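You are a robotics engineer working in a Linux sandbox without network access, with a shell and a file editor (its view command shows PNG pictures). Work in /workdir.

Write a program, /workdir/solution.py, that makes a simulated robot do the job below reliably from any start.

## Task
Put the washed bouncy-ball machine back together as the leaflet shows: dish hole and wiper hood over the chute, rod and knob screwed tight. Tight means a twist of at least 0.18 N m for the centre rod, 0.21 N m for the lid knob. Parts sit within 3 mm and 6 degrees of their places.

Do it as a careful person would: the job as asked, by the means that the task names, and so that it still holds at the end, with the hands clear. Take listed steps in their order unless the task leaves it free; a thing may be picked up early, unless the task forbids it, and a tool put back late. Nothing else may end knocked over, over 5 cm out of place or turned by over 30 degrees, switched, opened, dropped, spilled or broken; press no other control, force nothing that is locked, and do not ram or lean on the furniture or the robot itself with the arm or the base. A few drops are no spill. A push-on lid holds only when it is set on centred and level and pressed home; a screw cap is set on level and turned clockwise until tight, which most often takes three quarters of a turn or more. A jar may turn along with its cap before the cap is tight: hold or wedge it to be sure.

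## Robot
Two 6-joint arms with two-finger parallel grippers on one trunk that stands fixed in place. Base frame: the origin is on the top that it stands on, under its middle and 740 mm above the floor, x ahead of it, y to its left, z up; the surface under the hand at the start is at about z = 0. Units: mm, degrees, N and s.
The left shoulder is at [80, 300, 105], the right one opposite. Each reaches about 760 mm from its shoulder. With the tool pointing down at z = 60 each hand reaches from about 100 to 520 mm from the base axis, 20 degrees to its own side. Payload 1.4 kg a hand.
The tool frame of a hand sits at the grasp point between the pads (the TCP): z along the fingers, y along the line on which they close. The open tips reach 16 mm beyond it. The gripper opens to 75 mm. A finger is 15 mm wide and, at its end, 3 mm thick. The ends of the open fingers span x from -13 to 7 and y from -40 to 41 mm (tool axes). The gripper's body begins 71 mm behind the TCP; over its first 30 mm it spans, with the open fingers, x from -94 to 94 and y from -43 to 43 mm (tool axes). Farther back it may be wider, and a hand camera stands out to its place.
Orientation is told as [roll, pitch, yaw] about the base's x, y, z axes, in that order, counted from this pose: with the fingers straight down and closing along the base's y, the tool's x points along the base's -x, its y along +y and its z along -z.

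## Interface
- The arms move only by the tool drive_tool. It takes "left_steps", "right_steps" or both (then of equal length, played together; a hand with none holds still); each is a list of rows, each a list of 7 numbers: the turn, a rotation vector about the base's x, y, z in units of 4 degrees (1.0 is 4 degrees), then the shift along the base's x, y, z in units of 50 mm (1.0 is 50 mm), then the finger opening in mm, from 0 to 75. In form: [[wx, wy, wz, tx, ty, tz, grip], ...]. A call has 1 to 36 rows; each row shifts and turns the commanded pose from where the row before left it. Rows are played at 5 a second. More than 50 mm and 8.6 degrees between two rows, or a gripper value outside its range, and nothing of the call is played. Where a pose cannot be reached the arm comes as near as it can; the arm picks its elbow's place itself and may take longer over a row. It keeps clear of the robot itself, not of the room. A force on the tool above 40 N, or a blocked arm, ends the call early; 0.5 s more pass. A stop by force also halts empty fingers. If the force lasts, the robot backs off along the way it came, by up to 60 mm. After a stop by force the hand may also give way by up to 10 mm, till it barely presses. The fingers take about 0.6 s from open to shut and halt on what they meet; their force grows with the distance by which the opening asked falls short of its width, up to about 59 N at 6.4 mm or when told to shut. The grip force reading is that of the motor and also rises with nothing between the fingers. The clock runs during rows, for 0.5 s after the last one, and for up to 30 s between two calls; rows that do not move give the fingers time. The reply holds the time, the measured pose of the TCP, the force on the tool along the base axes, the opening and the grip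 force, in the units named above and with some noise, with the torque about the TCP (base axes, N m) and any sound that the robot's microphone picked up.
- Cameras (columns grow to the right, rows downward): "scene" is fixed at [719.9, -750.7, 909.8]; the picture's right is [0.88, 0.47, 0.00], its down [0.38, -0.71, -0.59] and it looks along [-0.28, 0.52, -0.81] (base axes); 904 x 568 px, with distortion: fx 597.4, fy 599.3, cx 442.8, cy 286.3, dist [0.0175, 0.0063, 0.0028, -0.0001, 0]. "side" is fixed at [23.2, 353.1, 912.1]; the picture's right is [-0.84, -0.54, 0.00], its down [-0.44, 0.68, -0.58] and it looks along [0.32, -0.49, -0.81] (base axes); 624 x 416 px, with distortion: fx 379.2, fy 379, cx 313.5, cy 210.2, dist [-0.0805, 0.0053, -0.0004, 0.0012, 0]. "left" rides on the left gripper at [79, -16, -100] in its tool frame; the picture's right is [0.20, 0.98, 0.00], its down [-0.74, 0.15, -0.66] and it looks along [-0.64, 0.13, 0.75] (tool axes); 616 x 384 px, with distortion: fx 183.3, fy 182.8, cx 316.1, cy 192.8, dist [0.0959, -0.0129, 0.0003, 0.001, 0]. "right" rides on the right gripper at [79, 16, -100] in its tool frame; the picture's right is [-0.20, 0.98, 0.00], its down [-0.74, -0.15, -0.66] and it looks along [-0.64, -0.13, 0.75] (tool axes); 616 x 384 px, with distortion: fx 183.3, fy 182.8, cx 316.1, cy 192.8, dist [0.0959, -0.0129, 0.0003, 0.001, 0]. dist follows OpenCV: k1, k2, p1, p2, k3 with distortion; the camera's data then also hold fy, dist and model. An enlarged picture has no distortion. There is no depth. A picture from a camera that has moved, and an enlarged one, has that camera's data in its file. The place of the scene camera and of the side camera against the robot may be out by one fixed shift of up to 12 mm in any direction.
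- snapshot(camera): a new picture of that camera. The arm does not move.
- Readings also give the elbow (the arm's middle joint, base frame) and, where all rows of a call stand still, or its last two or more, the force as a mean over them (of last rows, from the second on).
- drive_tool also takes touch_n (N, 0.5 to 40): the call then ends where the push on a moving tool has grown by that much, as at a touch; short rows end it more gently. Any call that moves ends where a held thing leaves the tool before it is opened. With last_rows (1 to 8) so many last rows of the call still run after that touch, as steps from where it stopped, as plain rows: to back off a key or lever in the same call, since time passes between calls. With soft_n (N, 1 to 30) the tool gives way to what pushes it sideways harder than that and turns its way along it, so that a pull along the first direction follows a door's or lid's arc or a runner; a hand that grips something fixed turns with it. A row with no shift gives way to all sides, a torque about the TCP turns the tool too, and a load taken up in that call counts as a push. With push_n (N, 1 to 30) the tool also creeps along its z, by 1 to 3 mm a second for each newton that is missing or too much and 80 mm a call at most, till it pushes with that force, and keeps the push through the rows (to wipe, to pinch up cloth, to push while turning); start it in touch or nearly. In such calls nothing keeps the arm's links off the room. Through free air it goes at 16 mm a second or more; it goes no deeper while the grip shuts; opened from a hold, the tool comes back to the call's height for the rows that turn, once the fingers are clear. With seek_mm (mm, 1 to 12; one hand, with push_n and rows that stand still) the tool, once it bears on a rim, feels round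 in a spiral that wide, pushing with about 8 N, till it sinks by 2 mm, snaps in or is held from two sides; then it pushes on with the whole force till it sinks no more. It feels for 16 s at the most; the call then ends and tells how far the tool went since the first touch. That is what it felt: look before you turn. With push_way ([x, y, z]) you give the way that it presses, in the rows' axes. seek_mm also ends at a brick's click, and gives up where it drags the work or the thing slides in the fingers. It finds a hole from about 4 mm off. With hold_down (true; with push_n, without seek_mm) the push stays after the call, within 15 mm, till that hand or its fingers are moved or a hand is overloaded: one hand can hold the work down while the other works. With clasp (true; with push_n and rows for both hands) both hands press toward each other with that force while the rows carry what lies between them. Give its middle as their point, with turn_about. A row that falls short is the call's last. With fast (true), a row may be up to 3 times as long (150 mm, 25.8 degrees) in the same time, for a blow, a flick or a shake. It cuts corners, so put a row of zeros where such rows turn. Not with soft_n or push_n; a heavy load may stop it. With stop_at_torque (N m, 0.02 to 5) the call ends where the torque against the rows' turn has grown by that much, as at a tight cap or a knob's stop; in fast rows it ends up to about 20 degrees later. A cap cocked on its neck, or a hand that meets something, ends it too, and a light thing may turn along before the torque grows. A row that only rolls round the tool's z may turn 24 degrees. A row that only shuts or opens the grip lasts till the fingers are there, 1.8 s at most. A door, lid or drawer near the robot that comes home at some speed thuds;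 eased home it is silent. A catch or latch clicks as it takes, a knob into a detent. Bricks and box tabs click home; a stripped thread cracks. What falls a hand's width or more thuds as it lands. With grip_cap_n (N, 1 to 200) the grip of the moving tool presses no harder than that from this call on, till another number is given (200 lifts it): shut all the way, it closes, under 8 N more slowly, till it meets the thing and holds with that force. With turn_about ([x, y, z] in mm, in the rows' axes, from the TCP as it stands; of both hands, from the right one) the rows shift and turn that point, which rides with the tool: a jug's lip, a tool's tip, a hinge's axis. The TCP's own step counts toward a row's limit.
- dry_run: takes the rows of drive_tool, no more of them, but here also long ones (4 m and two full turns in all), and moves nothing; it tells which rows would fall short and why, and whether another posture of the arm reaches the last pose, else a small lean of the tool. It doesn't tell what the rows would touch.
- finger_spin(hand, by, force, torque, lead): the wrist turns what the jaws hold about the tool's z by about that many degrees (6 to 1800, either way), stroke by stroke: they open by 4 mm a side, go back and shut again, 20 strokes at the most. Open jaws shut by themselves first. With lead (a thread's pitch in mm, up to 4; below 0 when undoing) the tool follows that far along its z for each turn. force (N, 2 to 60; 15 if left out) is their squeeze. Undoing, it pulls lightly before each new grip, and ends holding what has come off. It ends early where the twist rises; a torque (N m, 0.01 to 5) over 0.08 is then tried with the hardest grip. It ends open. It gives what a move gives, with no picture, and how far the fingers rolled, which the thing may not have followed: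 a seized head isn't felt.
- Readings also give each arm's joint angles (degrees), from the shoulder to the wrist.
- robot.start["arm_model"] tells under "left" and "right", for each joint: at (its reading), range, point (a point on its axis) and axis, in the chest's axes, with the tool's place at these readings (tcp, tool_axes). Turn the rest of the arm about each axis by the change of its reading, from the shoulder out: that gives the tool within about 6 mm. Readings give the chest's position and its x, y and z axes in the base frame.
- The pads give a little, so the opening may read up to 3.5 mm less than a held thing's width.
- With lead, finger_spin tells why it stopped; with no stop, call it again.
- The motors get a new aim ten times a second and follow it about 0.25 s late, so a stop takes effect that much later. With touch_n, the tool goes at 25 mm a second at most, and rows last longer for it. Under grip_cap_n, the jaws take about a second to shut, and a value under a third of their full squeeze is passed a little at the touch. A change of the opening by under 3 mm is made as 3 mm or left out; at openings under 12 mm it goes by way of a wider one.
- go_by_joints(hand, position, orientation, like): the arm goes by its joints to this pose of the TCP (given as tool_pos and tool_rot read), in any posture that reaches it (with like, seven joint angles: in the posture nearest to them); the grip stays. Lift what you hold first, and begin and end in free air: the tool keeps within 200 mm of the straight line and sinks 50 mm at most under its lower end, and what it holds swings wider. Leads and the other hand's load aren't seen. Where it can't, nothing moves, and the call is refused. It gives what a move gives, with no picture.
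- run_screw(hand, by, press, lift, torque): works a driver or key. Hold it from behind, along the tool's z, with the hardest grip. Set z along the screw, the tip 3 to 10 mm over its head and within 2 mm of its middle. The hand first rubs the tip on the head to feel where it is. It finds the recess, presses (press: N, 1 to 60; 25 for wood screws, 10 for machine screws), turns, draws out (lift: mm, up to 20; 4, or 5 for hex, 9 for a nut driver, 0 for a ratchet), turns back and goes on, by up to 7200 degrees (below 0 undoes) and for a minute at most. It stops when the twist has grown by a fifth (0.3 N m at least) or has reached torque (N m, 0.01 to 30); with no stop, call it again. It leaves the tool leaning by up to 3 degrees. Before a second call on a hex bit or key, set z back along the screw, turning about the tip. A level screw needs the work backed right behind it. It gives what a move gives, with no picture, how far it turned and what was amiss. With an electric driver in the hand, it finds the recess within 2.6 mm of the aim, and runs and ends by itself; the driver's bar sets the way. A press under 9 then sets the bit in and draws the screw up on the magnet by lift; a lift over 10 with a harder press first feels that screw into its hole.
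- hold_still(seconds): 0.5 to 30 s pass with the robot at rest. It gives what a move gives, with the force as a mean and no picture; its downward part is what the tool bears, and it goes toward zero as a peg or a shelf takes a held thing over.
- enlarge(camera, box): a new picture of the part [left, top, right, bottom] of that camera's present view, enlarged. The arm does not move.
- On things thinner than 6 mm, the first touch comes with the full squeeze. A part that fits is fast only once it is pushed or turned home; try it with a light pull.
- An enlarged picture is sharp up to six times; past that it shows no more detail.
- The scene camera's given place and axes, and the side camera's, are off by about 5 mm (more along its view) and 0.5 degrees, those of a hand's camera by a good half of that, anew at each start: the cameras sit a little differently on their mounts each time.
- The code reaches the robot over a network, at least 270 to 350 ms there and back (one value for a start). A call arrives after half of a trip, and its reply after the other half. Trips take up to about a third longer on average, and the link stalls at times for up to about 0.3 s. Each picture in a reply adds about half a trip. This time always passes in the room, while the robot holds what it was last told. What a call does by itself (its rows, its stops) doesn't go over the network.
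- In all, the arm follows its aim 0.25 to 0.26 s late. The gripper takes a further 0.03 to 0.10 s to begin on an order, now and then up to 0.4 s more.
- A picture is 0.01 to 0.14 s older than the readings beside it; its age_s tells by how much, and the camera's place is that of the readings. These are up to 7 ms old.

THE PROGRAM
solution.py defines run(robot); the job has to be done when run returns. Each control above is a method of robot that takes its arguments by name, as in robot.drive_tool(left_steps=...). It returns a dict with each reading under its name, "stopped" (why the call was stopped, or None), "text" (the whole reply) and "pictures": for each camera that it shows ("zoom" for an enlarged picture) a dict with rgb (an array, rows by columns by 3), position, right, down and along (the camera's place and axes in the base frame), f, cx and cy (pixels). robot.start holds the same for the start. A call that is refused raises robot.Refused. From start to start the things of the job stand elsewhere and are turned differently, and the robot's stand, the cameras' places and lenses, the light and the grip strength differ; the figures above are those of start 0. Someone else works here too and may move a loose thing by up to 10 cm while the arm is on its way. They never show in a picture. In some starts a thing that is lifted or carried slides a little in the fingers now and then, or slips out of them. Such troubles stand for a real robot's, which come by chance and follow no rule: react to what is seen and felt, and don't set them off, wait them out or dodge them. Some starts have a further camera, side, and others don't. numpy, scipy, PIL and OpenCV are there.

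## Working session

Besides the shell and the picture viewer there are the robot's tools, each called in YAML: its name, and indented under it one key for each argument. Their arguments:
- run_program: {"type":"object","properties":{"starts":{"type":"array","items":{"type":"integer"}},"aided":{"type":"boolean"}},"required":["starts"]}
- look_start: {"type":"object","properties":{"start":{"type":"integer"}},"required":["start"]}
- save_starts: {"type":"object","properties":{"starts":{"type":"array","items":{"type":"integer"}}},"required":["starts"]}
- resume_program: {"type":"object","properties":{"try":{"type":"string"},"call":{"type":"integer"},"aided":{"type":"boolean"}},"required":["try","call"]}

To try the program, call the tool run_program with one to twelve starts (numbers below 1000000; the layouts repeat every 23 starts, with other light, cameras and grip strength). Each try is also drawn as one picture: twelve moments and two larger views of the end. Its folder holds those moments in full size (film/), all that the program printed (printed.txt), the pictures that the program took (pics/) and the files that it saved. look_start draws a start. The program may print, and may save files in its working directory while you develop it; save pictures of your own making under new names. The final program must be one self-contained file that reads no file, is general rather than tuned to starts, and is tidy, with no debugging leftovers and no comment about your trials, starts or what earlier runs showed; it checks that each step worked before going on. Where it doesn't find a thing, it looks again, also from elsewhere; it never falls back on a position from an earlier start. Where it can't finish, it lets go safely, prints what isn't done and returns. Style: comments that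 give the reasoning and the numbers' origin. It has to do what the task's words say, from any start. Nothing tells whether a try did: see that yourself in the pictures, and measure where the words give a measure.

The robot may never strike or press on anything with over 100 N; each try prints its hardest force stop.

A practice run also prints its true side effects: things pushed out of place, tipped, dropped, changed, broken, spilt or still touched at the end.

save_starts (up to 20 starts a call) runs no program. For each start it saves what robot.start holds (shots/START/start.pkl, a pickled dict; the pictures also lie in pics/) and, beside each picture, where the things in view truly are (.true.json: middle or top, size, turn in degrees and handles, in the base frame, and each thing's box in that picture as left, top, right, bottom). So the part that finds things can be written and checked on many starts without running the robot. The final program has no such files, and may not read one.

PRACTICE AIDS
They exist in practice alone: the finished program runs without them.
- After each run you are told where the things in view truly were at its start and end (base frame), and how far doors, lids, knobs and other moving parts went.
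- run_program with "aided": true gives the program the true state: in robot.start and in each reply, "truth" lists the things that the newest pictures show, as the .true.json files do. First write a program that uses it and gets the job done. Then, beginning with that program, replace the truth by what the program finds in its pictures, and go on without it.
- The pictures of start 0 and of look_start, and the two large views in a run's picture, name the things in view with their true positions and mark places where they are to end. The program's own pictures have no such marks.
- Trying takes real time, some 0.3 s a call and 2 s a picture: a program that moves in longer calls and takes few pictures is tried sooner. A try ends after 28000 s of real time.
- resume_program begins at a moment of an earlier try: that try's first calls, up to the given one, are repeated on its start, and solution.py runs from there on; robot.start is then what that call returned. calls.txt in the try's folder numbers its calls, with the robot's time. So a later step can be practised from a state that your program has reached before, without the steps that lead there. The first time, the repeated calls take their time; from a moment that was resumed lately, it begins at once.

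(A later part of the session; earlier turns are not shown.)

```bash
cd /workdir; cat src/a_geo.py src/b_kin.py src/c_shape.py src/d_parts.py
```

```text
import contextlib
import copy
import functools

import cv2
import numpy as np
from scipy.linalg import block_diag
from scipy.spatial import ConvexHull
from scipy.spatial.transform import Rotation

UP = np.array([0.0, 0.0, 1.0])


# ---------------------------------------------------------------- poses
# A pose is a 4 x 4 matrix in mm. A twist is [turn (degrees), shift (mm)].

def pose(R=None, p=(0, 0, 0)):
    T = np.eye(4)
    if R is not None:
        T[:3, :3] = R
    T[:3, 3] = p
    return T


def turn(w):
    """Rotation matrix of a rotation vector in degrees."""
    return cv2.Rodrigues(np.radians(np.asarray(w, float)))[0]


def turn_of(R):
    return np.degrees(Rotation.from_matrix(R).as_rotvec())


def flat(x, y, z=0.0, yaw=0.0):
    return pose(turn([0, 0, yaw]), (x, y, z))


def inv(T):
    return pose(T[:3, :3].T, -T[:3, :3].T @ T[:3, 3])


def apply(T, X):
    return np.asarray(X, float) @ T[:3, :3].T + T[:3, 3]


def shifted(T, v):
    return pose(T[:3, :3], T[:3, 3] + v)


def raised(T, dz):
    return shifted(T, UP * dz)


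def twisted(T, d, about=None):
    """T after the twist d (base axes) about a point, by default its own origin."""
    c = T[:3, 3] if about is None else np.asarray(about, float)
    R = turn(d[:3])
    return pose(R @ T[:3, :3], R @ (T[:3, 3] - c) + c + d[3:])


def twist_to(A, B):
    """The twist about A's origin that takes A to B."""
    return np.r_[turn_of(B[:3, :3] @ A[:3, :3].T), B[:3, 3] - A[:3, 3]]


def yaw_of(T):
    return np.degrees(np.arctan2(T[1, 0] - T[0, 1], T[0, 0] + T[1, 1]))


def tilt_of(T):
    return np.degrees(np.arccos(np.clip(T[2, 2], -1, 1)))


def wrap(a, period=360.0):
    return (a + period / 2) % period - period / 2


def norm(v):
    return float(np.linalg.norm(v))


def unit(v):
    return v / np.maximum(np.linalg.norm(v, axis=-1, keepdims=True), 1e-9)


# ---------------------------------------------------------------- arm kinematics
# Link sizes as worked out from robot.start["arm_model"]. The six joints are counted in the
# right arm's sense; the left arm reports its 1st, 5th and 6th joint mirrored.

SIDES = ("left", "right")
BASE = {"left": np.array([60.0, 300.0, 105.0]), "right": np.array([60.0, -300.0, 105.0])}
SHOULDER_OUT, UPPER, FORE, FORE_OFF, WRIST, HAND, TCP_OFF = 20.0, 264.0, 245.0, 60.0, 74.0, 166.3, 44.0
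JOINT_RANGE = {"right": np.array([[-148, -88, 2, -88, -88, -118], [173, 118, 175, 88, 88, 118]], float),
               "left": np.array([[-173, -88, 2, -88, -88, -118], [148, 118, 175, 88, 88, 118]], float)}
SOFT = np.repeat([0.72, 5.73], 3)  # degrees per N m, from the joints' lag against the force readings
TOOL_DOWN = np.diag([-1.0, 1.0, -1.0])


def tool_of(side, reading):
    R = Rotation.from_euler("xyz", reading[side + "_tool_rot"], degrees=True).as_matrix()
    return pose(R @ TOOL_DOWN, reading[side + "_tool_pos"])


def chain(side, q):
    """Frames (7, ..., 4, 4) of the six links, each with its origin on its joint, and of the tool."""
    q = np.radians(np.asarray(q, float))
    steps = ((2, BASE[side]), (1, (SHOULDER_OUT, 0, 0)), (1, (0, 0, UPPER)),
             (1, (-FORE_OFF, 0, FORE)), (0, (0, 0, WRIST)), (2, (0, 0, 0)))
    T, frames = np.eye(4), []
    for k, (axis, place) in enumerate(steps):
        i, j = (axis + 1) % 3, (axis + 2) % 3
        step = np.tile(pose(p=place), q.shape[:-1] + (1, 1))
        step[..., i, i] = step[..., j, j] = np.cos(q[..., k])
        step[..., j, i] = np.sin(q[..., k])
        step[..., i, j] = -step[..., j, i]
        T = T @ step
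        frames.append(T)
    return np.array(frames + [T @ pose(p=(TCP_OFF, 0, HAND))])


def jacobian(side, q):
    """The tool's twist for a degree of each joint."""
    frames = chain(side, q)
    axes = frames[np.arange(6), :3, [2, 1, 1, 1, 0, 2]]
    return np.vstack([axes.T, np.radians(np.cross(axes, frames[6, :3, 3] - frames[:6, :3, 3])).T])


def give(side, q, wrench):
    """Degrees by which the soft joints yield to a torque and force (N m, N) at the TCP."""
    return SOFT * (jacobian(side, q).T @ (wrench * np.repeat([1, np.degrees(1e-3)], 3)))


def gravity(side, q):
    """Rough torque (N m) of the arm's weight on each joint; it only shapes the sag that is learnt."""
    frames = chain(side, q)
    axes = frames[np.arange(6), :3, [2, 1, 1, 1, 0, 2]]
    torque = np.zeros(6)
    for link, at, kg in ((1, (0, 0, 132), 1.4), (2, (-50, 0, 130), 1.0), (3, (-30, 0, 50), 0.45),
                         (4, (0, 0, 10), 0.4), (5, (9, 0, 76), 0.7)):
        moment = np.cross(apply(frames[link], at) - frames[:6, :3, 3], -9.81e-3 * kg * UP)
        torque[:link + 1] += (axes * moment).sum(1)[:link + 1]
    return torque


def solve_joints(side, T, offset=0.0):
    """Joint readings for tool poses (..., 4, 4), elbow up, and the least room to a joint's end."""
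    x, z = T[..., :3, 0], T[..., :3, 2]
    w = T[..., :3, 3] - TCP_OFF * x - HAND * z - BASE[side]
    q1 = np.arctan2(w[..., 1], w[..., 0])
    c, s = np.cos(q1), np.sin(q1)
    ahead, across = (lambda v: c * v[..., 0] + s * v[..., 1]), (lambda v: c * v[..., 1] - s * v[..., 0])
    pitch = np.arctan2(ahead(z), z[..., 2]) % (2 * np.pi)
    q5 = -np.arcsin(np.clip(across(z), -1, 1))
    q6 = np.arctan2(across(x), across(T[..., :3, 1]))
    r = ahead(w) - SHOULDER_OUT - WRIST * np.sin(pitch)
    h = w[..., 2] - WRIST * np.cos(pitch)
    fore = np.hypot(FORE, FORE_OFF)
    cos_bend = (r * r + h * h - UPPER ** 2 - fore ** 2) / (2 * UPPER * fore)
    bend = np.arccos(np.clip(cos_bend, -1, 1))
    q2 = np.arctan2(r, h) - np.arctan2(fore * np.sin(bend), UPPER + fore * np.cos(bend))
    q3 = bend + np.arctan2(FORE_OFF, FORE)
    q = np.degrees(np.stack([q1, q2, q3, pitch - q2 - q3, q5, q6], -1)) - offset
    low, high = JOINT_RANGE[side]
    room = np.minimum(q - low, high - q).min(-1)
    # A nearly straight elbow counts as a joint's end as well.
    room = np.minimum(room, np.degrees(bend) - 18)
    return q, np.where(np.abs(cos_bend) < 1, room, -90.0)


class Linkage:
    """An arm as it truly stands: its base displaced, and each joint off its reading by an offset."""

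    def __init__(self, side, base=np.eye(4), offset=0.0):
        self.side, self.base, self.offset = side, base, offset

    def frames(self, q):
        return self.base @ chain(self.side, q + self.offset)

    def joints(self, T):
        return solve_joints(self.side, inv(self.base) @ T, self.offset)


# ---------------------------------------------------------------- solids and shapes
# A shape is a union of convex hulls and lathed solids. It gives three things: its edges (to
# fit it to pictures), its triangles (to tell what hides what) and distances (to keep clear).

STEP = 1.5  # mm between the samples on an edge


class Hull:
    def __init__(self, corners):
        h = ConvexHull(np.array(corners, float))
        self.tris = h.points[h.simplices]
        self.planes = np.unique(h.equations.round(6), axis=0)
        self.cones, pts, tan = [], [], []
        for i, others in enumerate(h.neighbors):
            for k, j in enumerate(others):
                if i < j and h.equations[i, :3] @ h.equations[j, :3] < 0.999:
                    a, b = np.delete(self.tris[i], k, 0)
                    n = max(1, int(norm(b - a) / STEP))
                    pts.append(a + np.outer((np.arange(n) + 0.5) / n, b - a))
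                    tan.append(np.tile(unit(b - a), (n, 1)))
        self.pts, self.tan = np.vstack(pts), np.vstack(tan)

    def distance(self, X):
        return (X @ self.planes[:, :3].T + self.planes[:, 3]).max(-1)


def ring(r, z, at=(0, 0)):
    """Samples and tangents of a level circle."""
    a = np.linspace(0, 2 * np.pi, max(12, int(2 * np.pi * r / STEP)), endpoint=False)
    c, s = np.cos(a), np.sin(a)
    return np.c_[at[0] + r * c, at[1] + r * s, z + 0 * a], np.c_[-s, c, 0 * a]


class Lathe:
    """A closed outline of (radius, z) corners, turned about the z axis."""

    def __init__(self, outline):
        self.a = np.array(outline, float)
        self.b = np.roll(self.a, -1, 0)
        n = 32 if self.a[:, 0].max() > 25 else 14
        angles = np.linspace(0, 2 * np.pi, n + 1)
        rim = lambda r, z: np.c_[r * np.cos(angles), r * np.sin(angles), z + 0 * angles]
        tris, rings, self.cones = [], [], []
        for before, a, b in zip(np.roll(self.a, 1, 0), self.a, self.b):
            A, B = rim(*a), rim(*b)
            if a[0] > 0:
                tris.append(np.stack([A[:-1], A[1:], B[1:]], 1))
                if unit(a - before) @ unit(b - a) < 0.94:
                    rings.append(ring(*a))
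            if b[0] > 0:
                tris.append(np.stack([A[:-1], B[1:], B[:-1]], 1))
            if a[1] != b[1] and min(a[0], b[0]) > 0:
                self.cones.append((*a, *b))
        self.tris = np.vstack(tris)
        self.pts, self.tan = (np.vstack(part) for part in zip(*rings))

    def distance(self, X):
        p = np.stack([np.hypot(X[..., 0], X[..., 1]), X[..., 2]], -1)[..., None, :] - self.a
        e = self.b - self.a
        t = np.clip((p * e).sum(-1) / (e * e).sum(-1), 0, 1)
        d = np.linalg.norm(p - t[..., None] * e, axis=-1)[..., self.a[:, 0] + self.b[:, 0] > 0].min(-1)
        spans = (p[..., 1] > 0) != (p[..., 1] > e[:, 1])
        outward = p[..., 0] < e[:, 0] * p[..., 1] / np.where(e[:, 1] == 0, 1, e[:, 1])
        return np.where((spans & outward).sum(-1) % 2 == 1, -d, d)


def box(x0, x1, y0, y1, z0, z1):
    return Hull([(x, y, z) for x in (x0, x1) for y in (y0, y1) for z in (z0, z1)])


def prism(axis, outline, a, b):
    """A convex outline (in the two other axes, in their order) drawn out along an axis."""
    return Hull([np.insert(np.array(p, float), "xyz".index(axis), e) for p in outline for e in (a, b)])


class Shape:
    def __init__(self, solids, marks=(), clear=False):
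        """marks: further (samples, tangents) that lie on the surface, such as the rims of holes."""
        self.solids, self.clear = solids, clear
        self.tris = np.vstack([s.tris for s in solids])
        self.cones = [c for s in solids for c in s.cones]
        pts, tan = np.vstack([s.pts for s in solids]), np.vstack([s.tan for s in solids])
        # Where solids meet flush, the material fills half or all of a small circle round the edge.
        u = unit(np.cross(tan, [0.31, 0.57, 0.76]))
        v = np.cross(tan, u)
        angles = np.linspace(0.05, 0.05 + 2 * np.pi, 24, endpoint=False)
        filled = sum(self.distance(pts + 0.05 * (np.cos(a) * u + np.sin(a) * v)) < 0 for a in angles)
        real = (filled != 12) & (filled < 24)
        self.pts = np.vstack([pts[real]] + [m[0] for m in marks])
        self.tan = np.vstack([tan[real]] + [m[1] for m in marks])
        corners = self.tris.reshape(-1, 3)
        self.low, self.high = corners.min(0), corners.max(0)
        self.middle = (self.low + self.high) / 2
        self.radius = np.linalg.norm(corners - self.middle, axis=1).max()
        self.corners = corners[ConvexHull(corners).vertices]

    def distance(self, X):
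        return np.min([s.distance(X) for s in self.solids], 0)

    def edges(self, eye):
        """Edge samples and tangents, with the outlines that round faces show to this eye."""
        pts, tan = [self.pts], [self.tan]
        far, bearing = np.hypot(eye[0], eye[1]), np.arctan2(eye[1], eye[0])
        for r0, z0, r1, z1 in self.cones:
            reach = (r0 + (r1 - r0) * (eye[2] - z0) / (z1 - z0)) / max(far, 1e-6)
            n = int(np.hypot(r1 - r0, z1 - z0) / STEP)
            if abs(reach) < 1 and n > 0:
                for a in (bearing - np.arccos(reach), bearing + np.arccos(reach)):
                    A, B = (np.array([r * np.cos(a), r * np.sin(a), z]) for r, z in ((r0, z0), (r1, z1)))
                    pts.append(A + np.outer((np.arange(n) + 0.5) / n, B - A))
                    tan.append(np.tile(unit(B - A), (n, 1)))
        return np.vstack(pts), np.vstack(tan)


def hidden(X, eye, tris, slack=1.2):
    """Which points lie more than slack mm behind one of the triangles, seen from eye."""
    out = np.zeros(len(X), bool)
    if len(X) == 0 or len(tris) == 0:
        return out
    V = tris - eye
    det = np.linalg.det(V)
    V, det = V[np.abs(det) > 1], det[np.abs(det) > 1]
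    # A ray meets a triangle where it is a mix of the rays to the corners with no negative share.
    rows = [(np.cross(V[:, (k + 1) % 3], V[:, (k + 2) % 3]) / det[:, None]).T.astype(np.float32) for k in range(3)]
    D = X - eye
    D = (D - slack * unit(D)).astype(np.float32)
    for i in range(0, len(X), 256):
        a, b, c = (D[i:i + 256] @ m for m in rows)
        out[i:i + 256] = ((np.minimum(np.minimum(a, b), c) > 0) & (a + b + c > 1)).any(1)
    return out


def behind_balls(X, eye, balls):
    """Which points lie behind one of the balls (x, y, z, radius), seen from eye."""
    C, far = balls[:, :3] - eye, np.linalg.norm(X - eye, axis=1)
    along = unit(X - eye) @ C.T
    return (((C * C).sum(1) - along ** 2 < balls[:, 3] ** 2) & (along > 0) & (along < far[:, None])).any(1)


# ---------------------------------------------------------------- the machine's parts
# Sizes in mm, measured by fitting these outlines to enlarged pictures. Every part has its
# origin on the post's axis or in its own middle, level with its underside, and its front at -y.

def both(make):
    return [make(1), make(-1)]


def make_foot():
    # The plate's edges are rounded, so they show 0.6 mm inside its 140 x 156 x 12.
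    solids = [box(-69.4, 69.4, -85.4, 69.4, 0.6, 11.4)]
    for sx in (1, -1):  # four tapered pegs, which go inside the body's corners
        solids += both(lambda sy: Hull([(sx * x, sy * y, z) for z, ends in (
            (12, (40.1, 52.1)), (18, (40.1, 52.1)), (24, (42.6, 49.6))) for x in ends for y in ends]))
    fence = lambda at, out, top: [(at, 12), (at + 3 * out, 12), (at + 3 * out, top), (at + 2.1 * out, top)]
    solids += both(lambda s: prism("y", fence(28.6 * s, s, 19), 11.4, 46.6))  # the cup's frame
    solids += both(lambda s: prism("x", fence(29 + 14.6 * s, s, 19), -31.6, 31.6))
    solids += both(lambda s: prism("y", fence(19.6 * s, s, 19), -48, -16))  # the chute's rails and stops
    solids += both(lambda s: prism("x", fence(-44.6 + 32.5 * s, s, 19), -16, 16))
    return Shape(solids + make_post().solids)


def make_post():
    square = ((4.5, 141.5), (4.5, 149.4), (3.4, 153))
    return Shape([Lathe([(0, 12), (7, 12), (7, 139.8), (6.3, 141.5), (0, 141.5)]),
                  Hull([(x * w, y * w, z) for x in (1, -1) for y in (1, -1) for w, z in square]),
                  Lathe([(0, 153), (3, 153), (3, 163), (1.8, 164), (0, 164)])])


def make_cup():
    return Shape(both(lambda s: box(27.95 * s, 25.15 * s, -13.9, 13.9, 0, 35.8))
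                 + both(lambda s: box(-27.95, 27.95, 13.9 * s, 11.1 * s, 0, 35.8))
                 + [box(-27.95, 27.95, -13.9, 13.9, 0, 3)])


def make_chute():
    cheek = [(-32, 0), (32, 0), (32, 33), (-12.1, 33), (-32, 17.2)]
    return Shape(both(lambda s: prism("x", cheek, 19 * s, 16 * s))
                 + [prism("x", [(-32, 0), (32, 0), (32, 22), (-32, 3.2)], -16, 16), box(-16, 16, -32, -29.5, 0, 16.8)])


def make_body():
    a, b = 56, 52.6
    slot = lambda s: [(a * s, 43.8), (26 * s, 43.8), (26 * s, 95), (28 * s, 100), (a * s, 100)]
    door = lambda s: [(a * s, 43.8), (20.2 * s, 43.8), (20.2 * s, 4), (22.2 * s, 0), (a * s, 0)]
    return Shape(both(lambda s: box(a * s, b * s, -a, a, 0, 100))
                 + [box(-a, a, b, a, 0, 100), box(-30, 30, -a, -b, 36, 43.8)]
                 + both(lambda s: prism("y", slot(s), -a, -b)) + both(lambda s: prism("y", door(s), -a, -b)))


def make_mechanism():
    back = [(5.3, 0), (7.5, 0), (7.5, 53.9), (3.4, 53.9), (3.4, 5)]
    return Shape([box(-31, 31, -4.6, -1.1, 0, 53.9), box(-25.4, 25.4, -1.1, 3.4, 0.5, 53.9), prism("x", back, -31, 31),
                  box(-19.2, 19.2, -18.7, -13.8, 23, 30.6), box(-13.7, 13.7, -4.66, -4.6, 45.8, 49.6)]
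                 + both(lambda s: box(16.1 * s, 24.9 * s, 7.5, 20, 0, 43.5)))


def make_dish():
    wall = [(52.4, 10.8), (61.5, 10.8), (61.5, 38), (59.2, 38), (58.5, 33), (58.5, 23.5), (52.4, 23.5)]
    return Shape([box(-62, 62, -62, 62, 7.3, 10.8), box(-51, 51, -51, 51, 0, 7.3), Lathe(wall)],
                 [ring(7.5, 10.8), ring(14.4, 10.8, (0, -33))])


def make_wheel():
    return Shape([Lathe([(7.4, 0), (51.3, 0), (51.3, 12.1), (14, 12.1), (14, 23.8), (7.4, 23.8)])],
                 [ring(14.3, 12.1, at) for at in ((33, 0), (0, 33), (-33, 0))])


def make_wiper():
    hood = [(x * s, y) for s in (1, -1) for x, y in ((13, -13), (22, -20), (22, -44.2), (11.8, -49.2))]
    return Shape(both(lambda s: box(13 * s, 4.8 * s, -13, 13, 11, 23)) + both(lambda s: box(-13, 13, 13 * s, 4.8 * s, 11, 23))
                 + [prism("z", hood, 11, 13.8), box(-7.9, 7.9, 13, 40, 11, 13.8), box(-1.9, 1.9, 20, 39, 0, 11)]
                 + both(lambda s: box(18 * s, 22 * s, -43, -21, 0, 11)))


@functools.lru_cache(None)
def make_fingers(width):
    """Both fingers in the tool's frame. Sections: z, front x, back x, inner y, outer y."""
    cuts = ((16, 6.9, -3, -0.37, 2.97), (7, 7.1, -12, 0, 4.5), (-11.4, 7.35, -28.3, 0.71, 7.58),
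            (-36, 7.47, -49.9, 2.4, 17.7), (-71, 7.5, -90, 3, 30))
    corners = lambda cuts, s: [(x, s * (y + width / 2), z) for z, *ends in cuts for x in ends[:2] for y in ends[2:]]
    shape = Shape([Hull(corners(part, s)) for part in (cuts[:3], cuts[2:]) for s in (1, -1)])
    exact = shape.pts[:, 2] > -34  # farther back the outline is only good enough to tell what it hides
    shape.pts, shape.tan = shape.pts[exact], shape.tan[exact]
    return shape


SHAPES = {
    "foot": make_foot(), "cup": make_cup(), "chute": make_chute(), "body": make_body(),
    "mechanism": make_mechanism(), "dish": make_dish(), "wheel": make_wheel(), "wiper": make_wiper(),
    "rod": Shape([Lathe([(0, 0), (13, 0), (13, 16), (4, 19.3), (4, 113), (2.9, 115), (0, 115)])]),
    "globe": Shape([Lathe([(54.1, 0), (56.7, 0), (56.7, 100), (54.1, 100)])], clear=True),
    "lid": Shape([Lathe([(4.5, 0), (61.5, 0), (61.5, 9.5), (18, 19), (18, 30.7), (16.5, 32), (4.5, 32)])]),
    "knob": Shape([Lathe([(0, 0), (9, 0), (9, 5), (15.7, 5), (15.7, 17.3), (14.1, 20), (0, 20)])]),
    # Things to keep clear of. The leaflet is an A3 card that leans back on its base.
    "leaflet": Shape([prism("x", [(-96.5, 2), (-95, 1), (44.5, 264), (43, 265)], -210, 210), box(-210, 210, -95, 96.5, 0, 1.5)]),
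    "jar": Shape([Lathe([(0, 0), (44, 0), (44, 106), (47, 106), (47, 122), (0, 122)])]),
}
WALL = Shape([box(-1500, 1500, 115, 400, 0, 900)])  # in the leaflet's frame: it stands at the back of the table
```

```bash
cd /workdir; cat src/e_view.py src/f_fit.py
```

```text
# ---------------------------------------------------------------- pictures

class View:
    """An enlarged (so undistorted) picture; told is the camera's pose as the robot reports it."""

    def __init__(self, camera, picture):
        self.camera, self.rgb = camera, picture["rgb"]
        self.f, self.centre = picture["f"], np.array([picture["cx"], picture["cy"]], float)
        axes = np.c_[picture["right"], picture["down"], picture["along"]]
        self.told = pose(Rotation.from_matrix(axes).as_matrix(), picture["position"])
        self.T = self.told
        self.size = np.array(self.rgb.shape[1::-1])
        self.arms, self.fields = np.zeros((0, 4)), {}
        # Edges are measured against the brightness round them; the 25 keeps grain in the dark from counting.
        self.smooth = cv2.GaussianBlur(self.rgb.astype(np.float32) + 25, (0, 0), 0.9)

    def project(self, X):
        x = (np.asarray(X, float) - self.T[:3, 3]) @ self.T[:3, :3]
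        depth = np.maximum(x[..., 2], 1.0)
        return x[..., :2] / depth[..., None] * self.f + self.centre, depth

    def ray(self, uv):
        uv = (np.asarray(uv, float) - self.centre) / self.f
        return np.concatenate([uv, np.ones_like(uv[..., :1])], -1) @ self.T[:3, :3].T

    def on_level(self, uv, z):
        d = self.ray(uv)
        return self.T[:3, 3] + d * ((z - self.T[2, 3]) / np.minimum(d[..., 2:], -1e-3))

    def rates(self, X, normal, about):
        """How many pixels points move along their normals with a twist about a point."""
        uv, depth = self.project(X)
        g = np.c_[normal * self.f, -(normal * (uv - self.centre)).sum(1)] / depth[:, None] @ self.T[:3, :3].T
        return np.c_[np.radians(np.cross(X - about, g)), g]

    def shows(self, uv, border=3):
        return ((uv > border) & (uv < self.size - 1 - border)).all(-1)

    def outline(self, shape, T, others=(), most=600):
        """Visible edge samples of a shape: their points in its frame and their normals in the picture."""
        back = inv(T)
        eye = apply(back, self.T[:3, 3])
        pts, tan = shape.edges(eye)
        if len(pts) > 2 * most:
            pick = np.linspace(0, len(pts) - 1, 2 * most).astype(int)
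            pts, tan = pts[pick], tan[pick]
        uv, depth = self.project(apply(T, pts))
        along = self.project(apply(T, pts + tan))[0] - uv
        # Edges seen nearly end on have no clear direction.
        keep = self.shows(uv) & (depth > 20) & (np.linalg.norm(along, axis=1) * depth > 0.3 * self.f)
        if not shape.clear:
            keep[keep] = ~hidden(pts[keep], eye, shape.tris)
        keep[keep] = ~behind_balls(apply(T, pts[keep]), self.T[:3, 3], self.arms)
        for tris in others:
            keep[keep] = ~hidden(apply(T, pts[keep]), self.T[:3, 3], tris)
        return pts[keep], unit(along[keep])[:, ::-1] * [1, -1]

    def edges_across(self, uv, normal, reach, count=4):
        """The strongest edges on a line across each sample: their offsets (px) and strengths (0 to 1)."""
        s = np.arange(-reach - 2, reach + 3, dtype=np.float32)
        line = (uv[:, None] + s[:, None] * normal[:, None]).astype(np.float32)
        side = (normal[:, None, ::-1] * [1, -1]).astype(np.float32)
        level = sum(cv2.remap(self.smooth, line + k * side, None, cv2.INTER_LINEAR, borderMode=cv2.BORDER_REPLICATE)
                    for k in (-4, -2, 0, 2, 4)) / 5
        d = (level[:, 2:] - level[:, :-2]) / 2
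        # Grain and soft shadows are mostly grey, so a change of hue counts double.
        grey = d.mean(-1, keepdims=True)
        g = np.sqrt(grey[..., 0] ** 2 + 4 * ((d - grey) ** 2).mean(-1))
        a, b, c = g[:, :-2], g[:, 1:-1], g[:, 2:]
        peak = np.where((b > a) & (b >= c), b, 0) / level[:, 2:-2].mean(-1)
        offset = s[2:-2] + 0.5 * (a - c) / np.minimum(a - 2 * b + c, -1e-6)
        best = np.argsort(-peak, axis=1)[:, :count]
        peak = np.take_along_axis(peak, best, 1) ** 3
        return np.where(peak > 0, np.take_along_axis(offset, best, 1), 0), peak / (peak + FAINT ** 3)

    def directions(self, shrink):
        """Edge directions as unit vectors of the doubled angle, in a picture shrunk that many times."""
        if shrink not in self.fields:
            small = np.log(cv2.resize(self.smooth, None, fx=1 / shrink, fy=1 / shrink, interpolation=cv2.INTER_AREA))
            small = 2 * small - small.mean(-1, keepdims=True)
            gx, gy = (cv2.Scharr(small, cv2.CV_32F, i, 1 - i, scale=1 / 32) for i in (1, 0))
            J = np.dstack([(gx * gx - gy * gy).mean(-1), 2 * (gx * gy).mean(-1)])
            power = (gx * gx + gy * gy).mean(-1)
            # Measured against the neighbourhood, a strong edge is no wider than a faint one.
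            self.fields[shrink] = J / (0.5 * power + cv2.GaussianBlur(power, (0, 0), 1.5) + (1.3 * FAINT) ** 2)[..., None]
        return self.fields[shrink]

    def agreement(self, X, normal, blur):
        """How well sets of points (..., n, 3) lie on edges with these normals, give or take blur pixels."""
        shrink = int(np.clip(blur / 2, 1, 4))
        blur = max(blur / shrink, 0.7)
        field = cv2.GaussianBlur(self.directions(shrink), (0, 0), blur) * np.hypot(1, blur)
        uv = ((self.project(X)[0] + 0.5) / shrink - 0.5).astype(np.float32)
        doubled = np.stack([normal[..., 0] ** 2 - normal[..., 1] ** 2, 2 * normal[..., 0] * normal[..., 1]], -1)
        return np.maximum((cv2.remap(field, uv, None, cv2.INTER_LINEAR) * doubled).sum(-1), -0.1).mean(-1)


FAINT = 0.012  # change of log brightness per pixel at which an edge counts half


# ---------------------------------------------------------------- where everything is

def spread(tilt, yaw, xy, z):
    """Covariance of a twist, from standard deviations in degrees and mm."""
    return np.diag(np.square([tilt, tilt, yaw, xy, xy, z]))


def lever(d):
    """Maps a twist about a point to the same motion about that point plus d."""
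    A = np.eye(6)
    A[3:, :3] = np.radians(np.cross(np.eye(3), d)).T
    return A


def axes_of(T):
    return np.kron(np.eye(2), T[:3, :3])


class Sight:
    """One thing in one picture: the model's edge samples and the picture's edges near them."""

    def __init__(self, view, thing):
        self.view, self.thing, self.other = view, thing, view.camera
        self.pts, self.match = np.zeros((0, 3)), 0.0

    def search(self, belief, reach):
        self.pts, self.normal = belief.outline(self.view, self.thing)
        if len(self.pts) < 12:
            self.pts = self.pts[:0]
            return
        self.uv, depth = self.view.project(apply(belief.pose(self.thing), self.pts))
        self.px = self.view.f / np.median(depth)
        self.offsets, self.strength = self.view.edges_across(self.uv, self.normal, int(reach * self.px) + 3)

    def rows(self, belief, width):
        """Weighted misses and their change with a twist of the thing. width: tolerance in mm."""
        if len(self.pts) == 0:
            return np.zeros((0, 6)), np.zeros(0)
        view, T = self.view, belief.pose(self.thing)
        view.T = belief.pose(view.camera)
        X = apply(T, self.pts)
        miss = self.offsets - ((view.project(X)[0] - self.uv) * self.normal).sum(1)[:, None]
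        near = self.strength * np.exp(-0.5 * (miss / max(width * self.px, 0.9)) ** 2)
        total = near.sum(1)
        miss = (near * miss).sum(1) / (total + 1e-9)
        self.match = float(near.max(1).mean())
        J = view.rates(X, self.normal, T[:3, 3])
        # Errors of the model and of the edges run along whole edges, so many samples count as few.
        sigma = np.hypot(max(0.15, 0.4 * width) * self.px, 0.35) * np.sqrt(max(1.0, len(X) / 40))
        scale = np.sqrt(total / (total + 0.15)) / sigma
        return J * scale[:, None], miss * scale


class Tie:
    """A thing lies at T in the frame of another (or of the base), give or take cov (base axes)."""

    def __init__(self, thing, other, T, cov=None, weight=None):
        self.thing, self.other, self.T = thing, other, T
        self.weight = np.linalg.inv(np.linalg.cholesky(cov)) if weight is None else weight

    def rows(self, belief, width):
        return self.weight, self.weight @ twist_to(belief.pose(self.thing), belief.pose(self.other) @ self.T)


PLAY = 0.13  # degrees by which a joint's play shifts it, depending on how it last moved


class Belief:
    """Poses of arms, cameras and things with one joint covariance: an iterated Kalman filter.

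    Each pose hangs on a parent (a hand, the foot, or None for the base). An arm is known by its
    base's pose and its joints' offsets, sag and play, so each picture from a hand teaches it too.
    """

    def __init__(self):
        self.value, self.parent, self.at, self.shapes, self.q = {}, {}, {}, {}, {}
        self.P = np.zeros((0, 0))
        for side in SIDES:
            # Spreads as found by comparing hand pictures of known things with the joint readings.
            self.add(side + " base", pose(p=BASE[side]), spread(1.2, 0.1, 8, 4))
            self.add(side + " offset", np.zeros(6), np.eye(6) * 1.6 ** 2)
            self.add(side + " sag", np.zeros(6), np.diag(np.square([0, 0.12, 0.12, 0.5, 0.8, 1.5])))
            self.add(side + " play", np.zeros(6), np.eye(6) * PLAY ** 2)
            self.parent[side] = side + " base"

    def copy(self):
        twin = copy.copy(self)
        twin.__dict__.update({key: item.copy() for key, item in vars(self).items()})
        return twin

    def add(self, name, value, cov, parent=None):
        """Sets a pose afresh, independent of all else; cov is in the parent's axes."""
        if name not in self.at:
            self.at[name] = slice(len(self.P), len(self.P) + 6)
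            self.P = np.pad(self.P, (0, 6))
        i = self.at[name]
        self.P[i], self.P[:, i] = 0, 0
        self.P[i, i] = cov
        self.value[name], self.parent[name] = value, parent

    def blur(self, name, cov):
        """The thing may have moved by cov (base axes)."""
        R = axes_of(self.pose(self.parent[name]))
        self.P[self.at[name], self.at[name]] += R.T @ cov @ R

    def attach(self, name, parent):
        A = np.eye(len(self.P))
        A[self.at[name]] = axes_of(self.pose(parent)).T @ self.jac(name, parent)
        self.P = A @ self.P @ A.T
        self.value[name], self.parent[name] = self.pose(name, parent), parent

    def read(self, side, q):
        """Takes new joint readings. A joint that has moved forgets where it was in its play."""
        keep, i = np.exp(-np.abs(q - self.q.get(side, q)) / 1.0), self.at[side + " play"]
        self.P[i] *= keep[:, None]
        self.P[:, i] *= keep
        self.P[i, i] += np.diag(1 - keep ** 2) * PLAY ** 2
        self.value[side + " play"] = self.value[side + " play"] * keep
        self.q[side] = q
        self.value[side + " weight"] = gravity(side, q)
        self.refresh()

    def refresh(self):
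        for side, q in self.q.items():
            self.value[side] = pose(p=-BASE[side]) @ chain(side, q + self.linkage(side).offset)[6]

    def linkage(self, side):
        offset, sag, play, weight = (self.value[side + key] for key in (" offset", " sag", " play", " weight"))
        return Linkage(side, self.value[side + " base"] @ pose(p=-BASE[side]), offset + sag * weight + play)

    def pose(self, name, seen_from=None):
        if seen_from is not None:
            return inv(self.pose(seen_from)) @ self.pose(name)
        return np.eye(4) if name is None else self.pose(self.parent[name]) @ self.value[name]

    def jac(self, name, other=None):
        """How a pose twists (base axes) with the unknowns, by itself or against another."""
        J, origin = np.zeros((6, len(self.P))), self.pose(name)[:3, 3]
        for link, sign in ((name, 1), (other, -1)):
            while link is not None:
                part = sign * lever(origin - self.pose(link)[:3, 3]) @ axes_of(self.pose(self.parent[link]))
                if link in SIDES:
                    part = part @ jacobian(link, self.q[link] + self.linkage(link).offset)
                    for key, scale in ((" offset", 1), (" play", 1), (" sag", self.value[link + " weight"])):
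                        J[:, self.at[link + key]] += part * scale
                else:
                    J[:, self.at[link]] += part
                link = self.parent[link]
        return J

    def cov(self, name, other=None):
        J = self.jac(name, other)
        return J @ self.P @ J.T

    def step(self, prior, facts, width=0.0):
        """One Gauss-Newton step toward the best mix of the prior belief and the facts."""
        rows = [fact.rows(self, width) for fact in facts]
        J = np.vstack([self.jac(fact.thing, fact.other) for fact in facts])
        H = block_diag(*[A.T @ A for A, _ in rows])
        x = np.concatenate([twist_to(prior.value[n], self.value[n]) if self.value[n].ndim == 2
                            else self.value[n] - prior.value[n] for n in self.at])
        PJ = prior.P @ J.T
        gain = PJ @ np.linalg.inv(np.eye(len(J)) + H @ J @ PJ)
        x = gain @ (np.concatenate([A.T @ miss for A, miss in rows]) + H @ J @ x)
        for n, i in self.at.items():
            self.value[n] = twisted(prior.value[n], x[i]) if self.value[n].ndim == 2 else prior.value[n] + x[i]
        P = prior.P - gain @ H @ PJ.T
        self.P = (P + P.T) / 2
        self.refresh()

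    def learn(self, *facts):
        self.step(self.copy(), facts)

    def outline(self, view, name, most=500):
        view.T = self.pose(view.camera)
        toward = lambda n: apply(self.pose(n), self.shapes[n].middle) - view.T[:3, 3]
        size = lambda n: np.arcsin(min(1.0, self.shapes[n].radius / norm(toward(n))))
        others = [apply(self.pose(n), shape.tris) for n, shape in self.shapes.items() if n != name and not shape.clear
                  and unit(toward(n)) @ unit(toward(name)) > np.cos(size(n) + size(name))]
        return view.outline(self.shapes[name], self.pose(name), others, most)

    def catch(self, view, group):
        """Searches a picture for things that move as one, as far as they may be off: many poses are
        drawn by chance, and the best are varied while the picture's edges are made sharper."""
        lines = [(self.pose(n), *self.outline(view, n, 150)) for n in group]
        X, normal = np.vstack([apply(T, pts) for T, pts, _ in lines]), np.vstack([n for *_, n in lines])
        if len(X) < 20:
            return None
        X, normal = X[::len(X) // 200 + 1], normal[::len(X) // 200 + 1]
        T = self.pose(group[0])
        px = view.f / np.median(view.project(X)[1])
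        J = view.rates(X, normal, T[:3, 3]) / (px * np.sqrt(len(X)))
        # The doubt is split into independent ways to move, each with the mm by which it shifts the edges.
        root = np.linalg.cholesky(self.cov(group[0], view.camera) + 1e-6 * np.eye(6))
        _, shift, ways = np.linalg.svd(J @ root, full_matrices=False)
        if shift[0] < 0.6:
            return None
        ways = ways @ root.T
        rng = np.random.default_rng(0)
        x = 1.5 * rng.normal(size=(int(np.clip(4 * np.prod(1 + 2.5 * shift), 600, 20000)), 6)) * (shift > 0.3)
        for blur in (2.0, 1.4, 1.0, 0.7, 0.5):
            moves = x @ ways
            points = X + moves[:, None, 3:] + np.cross(np.radians(moves[:, None, :3]), X - T[:3, 3])
            score = view.agreement(points, normal, blur * px)
            x = x[np.argsort(0.006 * score.max() * (x * x).sum(1) - score)[:30]]
            best = x[0]
            x = np.vstack([x, np.repeat(x, 25, 0) + rng.normal(size=(750, 6)) * np.minimum(0.5, 0.4 * blur / shift)])
        return Tie(group[0], view.camera, inv(view.T) @ twisted(T, best @ ways), weight=J / 0.5)

    def fitted(self, views, names):
        """The belief after pulling these things onto the pictures' edges, and the sights that did it."""
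        trial, hints, groups = self.copy(), [], {}
        for name in names:
            groups.setdefault("foot" if self.parent[name] == "foot" else name, []).append(name)
        for view in views:
            for group in groups.values():
                hint = trial.catch(view, group)
                if hint is not None:
                    hints.append(hint)
                    trial.step(self, hints)
        sights = [Sight(view, name) for view in views for name in names]
        for widths in ((1.6, 1.3, 1.0, 0.8), (0.6, 0.45, 0.3, 0.3, 0.25, 0.25)):
            for sight in sights:
                sight.search(trial, 2.5 * widths[0])
            for width in widths:
                trial.step(self, sights, width)
        return trial, sights
```

```bash
cd /workdir; cat src/g_room.py src/h_plan.py
```

```text
# ---------------------------------------------------------------- keeping clear
# The robot is taken as balls (x, y, z, radius), sized from enlarged pictures of it.

def ball_row(a, b, radius, count):
    return np.c_[np.linspace(a, b, count), np.full(count, float(radius))]


def finger_balls():
    """One finger, its gripping face at y = 0. Rows: z, x of the slanted back edge, thickness."""
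    rows = ((14, -6, 3.5), (10.5, -9.5, 4), (7, -13, 4.5), (3, -17, 5), (-2, -22, 6), (-7, -27, 7), (-13, -33, 9),
            (-20, -41, 11), (-29, -51, 15), (-40, -64, 20), (-54, -94, 23))
    return np.vstack([ball_row((7.5 - t / 2, t / 2, z), (back + t / 2, t / 2, z), 0.55 * t,
                               int((7.5 - back - t) / (0.85 * t)) + 2) for z, back, t in rows])


FINGER = finger_balls()
LINK_BALLS = {
    1: ball_row((0, 0, 0), (0, 0, 264), 43, 9),
    2: np.vstack([ball_row((-10, 0, 10), (-50, 0, 50), 50, 2), ball_row((-60, 0, 90), (-60, 0, 245), 38, 5)]),
    3: np.array([[-35.0, 0, 30, 38], [-65, 0, 74, 44]]),
    4: ball_row((0, 0, -5), (0, 0, 20), 35, 2),
}
CAMERA_Y = {"left": -17.0, "right": 17.0}


def hand_balls(side, width):
    palm = [ball_row((-80, y, -74), (-13, y, -74), 14, 5) for y in (-30, -10, 10, 30)]
    y = CAMERA_Y[side]
    bulk = np.vstack(palm + [ball_row((-44, 0, -98), (-44, 0, -130), 31, 3), [[-82, 0, -95, 19]],
                             ball_row((-8, 0.3 * y, -120), (70, y, -113), 6.5, 10), [[86, y, -109, 16]]])
    # Only the fingers are known to the millimetre.
    return np.vstack([(FINGER + [0, width / 2, 0, 0]) * [1, s, 1, 1] for s in (1, -1)] + [bulk + [0, 0, 0, 2]])


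def cover(shape, gap=14.0):
    """Small balls all over a shape's surface."""
    if not hasattr(shape, "balls"):
        grid = np.stack(np.meshgrid(*[np.linspace(a, b, int((b - a) / 4) + 2)
                                      for a, b in zip(shape.low, shape.high)]), -1).reshape(-1, 3)
        pts = np.vstack([shape.pts, grid[np.abs(shape.distance(grid)) < 2]])
        pts = pts[np.unique(np.floor(pts / gap), axis=0, return_index=True)[1]]
        shape.balls = np.c_[pts, np.full(len(pts), 3.0)]
    return shape.balls


def carried(T, balls):
    """Balls moved by poses (..., 4, 4)."""
    centres = balls[:, :3] @ np.swapaxes(T[..., :3, :3], -1, -2) + T[..., None, :3, 3]
    return np.concatenate([centres, np.broadcast_to(balls[:, 3:], centres.shape[:-1] + (1,))], -1)


def gap_to(shape, T, balls, enough=40.0):
    """Least distance from each set of balls (..., n, 4) to a shape; exact only below enough."""
    X = (balls[..., :3] - T[:3, 3]) @ T[:3, :3]
    d = (np.abs(X - shape.middle) - (shape.high - shape.low) / 2).max(-1) - balls[..., 3]
    near = d < enough
    if near.any():
        d[near] = shape.distance(X[near]) - balls[..., 3][near]
    return d.min(-1)


def gap_between(a, b):
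    d = np.linalg.norm(a[..., :, None, :3] - b[..., None, :, :3], axis=-1) - a[..., :, None, 3] - b[..., None, :, 3]
    return d.min((-1, -2))


def wide_hand(side):
    """The hand as the robot's own check against itself takes it, mapped out with dry runs."""
    return np.array([[80, CAMERA_Y[side], -120, 20], [-53, 0, -97, 78]]
                    + [b for s in (1, -1) for b in ([-3, 41 * s, -11, 16], [-10, 32 * s, -68, 36])], float)


def arm_balls(side, frames):
    return np.concatenate([carried(frames[k], b) for k, b in {**LINK_BALLS, 6: wide_hand(side)}.items()], -2)


@functools.lru_cache(None)
def pillar(radius, top):
    return Shape([Lathe([(0, 0), (radius, 0), (radius, top), (0, top)])])


# The camera mast stands on the base's origin and leans back; each arm stands on a short pillar.
FIXTURES = {"mast": (Shape(pillar(48, 110).solids + [box(-400, 25, -28, 28, 0, 900)]), np.eye(4), 5),
            **{side + " base": (pillar(48, 140), flat(*BASE[side][:2]), 5) for side in SIDES}}
TRUNK = np.vstack([ball_row((-21, 0, 0), (-21, 0, 600), 15, 20)] + [ball_row(b * [1, 1, 0], b + 4 * UP, 57, 4) for b in BASE.values()])


class Space:
    """Where one arm may be, given the things in the room, its grip and what it carries."""

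    def __init__(self, linkage, things, width, other=None, load=None):
        """things: {name: (shape, pose, extra distance)}; other: the other arm's balls; load: (shape, pose in hand)."""
        self.side, self.frames, self.things = linkage.side, linkage.frames, {**FIXTURES, **things}
        self.hand, self.other, self.load = hand_balls(self.side, width), other, load
        if load is not None:
            self.hand = np.vstack([self.hand, carried(load[1], cover(load[0]))])

    def gap(self, q, enough=40.0):
        """Least distance to anything, for joint angles (..., 6)."""
        q = np.atleast_2d(q)
        frames = self.frames(q)
        hand = carried(frames[6], self.hand)
        links = {k: carried(frames[k], b) for k, b in LINK_BALLS.items()}
        wrist = np.concatenate([hand, links[3], links[4]], -2)
        whole = np.concatenate([wrist, links[1], links[2]], -2)
        d = (wrist[..., 2] - wrist[..., 3]).min(-1)
        low, high = (whole[..., :3] - whole[..., 3:]).min(-2), (whole[..., :3] + whole[..., 3:]).max(-2)
        for name, (shape, T, pad) in self.things.items():
            corners = apply(T, shape.corners)
            near = ((low < corners.max(0) + enough + pad) & (high > corners.min(0) - enough - pad)).all(-1)
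            if near.any():
                balls = wrist if name == self.side + " base" or name.endswith(" zone") else whole
                d[near] = np.minimum(d[near], gap_to(shape, T, balls[near], enough + pad) - pad)
        wide = carried(frames[6], wide_hand(self.side))
        d = np.minimum(d, np.minimum(gap_between(wide, links[1]), gap_between(wide, TRUNK)) - 3)
        if self.other is not None:
            outer = np.concatenate([hand[:, 2 * len(FINGER)::2], arm_balls(self.side, frames)], -2)
            d = np.minimum(d, gap_between(outer, self.other) - 5)
        return d

    def free_line(self, a, b, margin):
        """Is the straight way in joint angles free? margin(q) is the distance to be kept at q."""
        sweep = np.abs(b - a) @ [9, 9, 7, 4.5, 3.5, 2.5]  # mm that a degree of each joint moves the hand, at most
        q = np.linspace(a, b, int(sweep / 14) + 2)
        for part in (q[2::5], q):
            if len(part) and (self.gap(part) < margin(part)).any():
                return False
            if self.load is not None and ((self.frames(part)[6] @ self.load[1])[:, 2, 2] < self.upright).any():
                return False
        return True

    def route(self, a, b, rng, keep=25.0):
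        """Joint angles of the corners of a free way from a to b, or None."""
        ends = np.array([a, b])
        end_gap, end_at = self.gap(ends), self.frames(ends)[6][:, :3, 3]
        if self.load is not None:
            self.upright = min(0.8, (self.frames(ends)[6] @ self.load[1])[:, 2, 2].min() - 0.05)

        def margin(q):
            # Near either end the way may be as tight as that end is.
            far = np.linalg.norm(self.frames(q)[6][:, None, :3, 3] - end_at, axis=-1)
            return np.minimum(keep, (np.minimum(0.8 * end_gap, end_gap - 1) + 0.12 * far).min(-1))

        if self.free_line(a, b, margin):
            return [a, b]
        # Two trees of free lines, grown from the ends toward samples round the straight way, till they meet.
        length = lambda d: np.abs(d) @ [1, 1, 0.8, 0.5, 0.4, 0.25]
        low, high = JOINT_RANGE[self.side]
        trees = [[[a]], [[b]]]
        for wide in np.repeat([12, 25, 45], 2):
            via = a + rng.uniform(-0.1, 1.1, (150, 1)) * (b - a) + rng.normal(size=(150, 6)) * wide * [0.7, 1, 1, 1, 0.8, 0.8]
            via = np.clip(via, low + [4, 50, 35, 4, 4, 4], high - 4)
            via = via[self.gap(via) > keep + 5]
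            for v in sorted(via, key=lambda v: length(v - a) + length(v - b))[:25]:
                ways = []
                for tree in trees:
                    tries = sorted(tree[1:], key=lambda way: length(way[-1] - v))[:1]
                    way = next((way for way in tree[:1] + tries if self.free_line(way[-1], v, margin)), None)
                    if way is not None:
                        tree.append(way + [v])
                        ways.append(way)
                if len(ways) == 2:
                    return ways[0] + [v] + ways[1][::-1]
        return None


# ---------------------------------------------------------------- grasps

LIFT = 40  # mm that a hand goes straight up or down next to a part


class Grasp:
    """The tool's pose in a part's frame, closing on a level line and leaning about that line."""

    def __init__(self, x, y, low, bearing, width, cost, lean, top):
        R = turn(UP * (bearing - 90)) @ turn([0, -lean, 0]) @ TOOL_DOWN
        tip = min(R[2] @ (7, 0, 16), R[2] @ (-3, 0, 16))
        self.T = pose(R, (x - 9 * R[0, 2], y - 9 * R[1, 2], low - tip))
        self.low, self.width, self.lean, self.cost = low, width, lean, cost + abs(lean - 5) / 30
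        self.wide, self.loose = min(75.0, width + 18), max(13.0, width + 7)
        # The empty hand comes and goes from above, but from the side where the part stands far above it.
        self.away = UP * LIFT if top - low < 30 else UP * 20 - 45 * unit(R[:, 2] * [1, 1, 0])

    def off(self, share):
        return shifted(self.T, self.away * share)


class Part:
    """seat: its place in the foot's frame. fold: in how many ways round it fits. weight: in N.

    over: the height above the seat at which it clears the machine. gates: the heights at which it
    enters a narrow place on the way down. sites: where the fingers may close, as (x, y, height of
    the fingertips, bearing of the closing line, width, cost). A screw's seat is where its thread
    begins; thread is how far it goes down from there, and tight the twist (N m) that it needs.
    """

    def __init__(self, name, seat, fold, weight, over, gates, sites, thread=0.0, tight=None):
        self.name, self.shape, self.seat, self.fold, self.weight = name, SHAPES[name], flat(*seat), fold, weight
        self.over, self.gates, self.sites, self.thread, self.tight = over, gates, sites, thread, tight
        self.turns = np.array([flat(0, 0, 0, 360 * k / fold) for k in range(fold)])

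    def grasps(self):
        """Those that the open hand can reach without touching the part."""
        flips = (0,) if self.fold % 2 == 0 and all(s[:2] == (0, 0) for s in self.sites) else (0, 180)
        grasps = [Grasp(x, y, low, bearing + flip, width, cost, lean, self.shape.high[2])
                  for x, y, low, bearing, width, cost in self.sites
                  for flip in flips for lean in (-30, -20, -10, 0, 10, 20, 28, 36, 44, 52, 60, 68, 76, 84)]
        way = lambda g: np.array([g.off(share) for share in (0, 0.2, 0.5, 1)])
        return [g for g in grasps if min(gap_to(self.shape, np.eye(4), carried(way(g), hand_balls(side, g.loose + 2))).min()
                                         for side in SIDES) > 0.5]


def round_sites(radius, low, width, count, cost=0.0):
    angles = np.arange(count) * (360 if radius else 180) / count
    return [(radius * np.cos(np.radians(a)), radius * np.sin(np.radians(a)), low, a, width, cost) for a in angles]


ROUND = 24  # a round part is tried every 15 degrees
PITCH = 1.0  # mm that the M6 threads go down in a turn
FIRST_TURN = 30  # degrees by which a screw is turned into its thread before it is let go
PARTS = {part.name: part for part in (
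    Part("foot", (0, 0, 0), 1, 8.0, 0, (), round_sites(0, 105, 14, 12)),
    Part("cup", (0, 29, 12), 2, 0.2, 30, (7,),
         [(0, 0, 17, 0, 56, 0), (0, 0, 24, 0, 56, 0.3), (0, 6, 24, 0, 56, 0.6), (0, 12.5, 25, 90, 2.8, 1),
          (0, 0, 22, 90, 27.8, 0), (17, 0, 22, 90, 27.8, 0.6), (-17, 0, 22, 90, 27.8, 0.6)]),
    Part("chute", (0, -44.6, 12), 1, 0.6, 30, (7,),
         [(0, 5, 12, 0, 38, 0), (0, 0, 21, 0, 38, 0.3), (0, -10, 17, 0, 38, 0.6), (0, -30.75, 8, 90, 2.5, 2),
          (0, 0, 6, 90, 64, 1)]),
    Part("body", (0, 0, 12), 1, 3.0, 168, (33, 12),
         both(lambda s: (54.3 * s, 0, 76, 0, 3.4, 0)) + [(0, 54.3, 76, 90, 3.4, 0)]
         + both(lambda s: (54.3 * s, 25, 82, 0, 3.4, 1.5)) + both(lambda s: (54.3 * s, -25, 82, 0, 3.4, 1.5))),
    Part("mechanism", (0, -55.5, 56), 1, 1.7, 80, (56,), [(0, 1.45, 45.5, 90, 12.1, 0.5), (0, 1.45, 39, 90, 12.1, 0)]),
    Part("dish", (0, 0, 105), 1, 1.4, 85, (59, 7), round_sites(57, 13, 9.1, 16)),
    Part("wheel", (0, 0, 116), 1, 0.8, 72, (48, 13), round_sites(0, 14, 28, 12)),
    Part("wiper", (0, 0, 130), 1, 0.2, 50, (23, 12),
         [(0, 0, 11, 0, 26, 0), (0, 0, 15, 0, 26, 0.5), (0, 0, 15.5, 90, 26, 1.5)]),
    Part("rod", (0, 0, 159.5), ROUND, 0.9, 34, (4.5,),
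         [(0, 0, 4, 0, 26, 0), (0, 0, 25, 0, 8, 0.5), (0, 0, 45, 0, 8, 1), (0, 0, 70, 0, 8, 1.5)], 6.5, 0.18),
    Part("globe", (0, 0, 131), ROUND, 1.1, 152, (12,), [(55, 0, 82, 0, 4, 0)]),
    Part("lid", (0, 0, 226), ROUND, 1.0, 62, (42, 6), [(0, 0, 20.5, 0, 36, 0)]),
    Part("knob", (0, 0, 263.5), ROUND, 0.5, 34, (4.5,), [(0, 0, 7, 0, 31.4, 0)], 5.5, 0.21),
)}


class Stand:
    """A part standing at T: what each grasp costs there, with the hand going straight up by lift
    and turning clockwise by sweep. space(side, opening) gives the room to move in."""

    def __init__(self, part, T, linkages, space, lift=LIFT, sweep=0, opening="wide"):
        self.part, self.T, self.space, self.opening, self.checked = part, T, space, opening, {}
        way = [flat(0, 0, h) for h in np.linspace(0, lift, 4)] + [flat(0, 0, 0, -a) for a in range(sweep, 0, -25)]
        tools = T @ part.turns[:, None] @ np.array([[step @ g.T for step in way] + [g.off(1)] for g in part.grasps])[:, None]
        self.q, self.bound = {}, {}
        for side in SIDES:
            self.q[side], room = linkages[side].joints(tools)
            room = room.min(-1)
            self.bound[side] = np.where(room > 4, np.maximum(0, 14 - room) / 4, np.inf)

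    def least(self, side):
        return self.bound[side].min(1)

    def best(self, side, g):
        """(cost, way round) of a grasp, once the room it needs has been checked."""
        if (side, g) not in self.checked:
            best, space = (np.inf, 0), self.space(side, getattr(self.part.grasps[g], self.opening))
            for k in np.argsort(self.bound[side][g]):
                if self.bound[side][g, k] >= best[0] - 0.2:
                    break
                gap = space.gap(self.q[side][g, k], 12).min()
                if gap > 2:
                    best = min(best, (self.bound[side][g, k] + max(0, 8 - gap) / 4, k))
            self.checked[side, g] = best
        return self.checked[side, g]

    def costs(self):
        return {side: np.array([self.best(side, g)[0] for g in range(len(self.part.grasps))]) for side in SIDES}

    def choose(self, before, limit=np.inf):
        """The cheapest (cost, side, grasp) here, given what each grasp has cost before."""
        best = None
        for bound, side, g in sorted((c, side, g) for side in SIDES for g, c in enumerate(before[side] + self.least(side))):
            if bound >= limit:
                break
            cost = before[side][g] + self.best(side, g)[0]
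            if cost < limit:
                limit, best = cost, (cost, side, g)
        return best

    def place(self, side, g):
        """The turn of the part under which that grasp is best."""
        return self.part.turns[self.best(side, g)[1]]


class Leg:
    """One carry: the arm, the grasp, how the part is turned for it at either end, and the spot
    on the table where it goes (None for its seat)."""

    def __init__(self, part, side, g, take, put, spot):
        self.part, self.side, self.g, self.take, self.put, self.spot = part, side, g, take, put, spot
        self.name, self.grasp = part.name, part.grasps[g]
```

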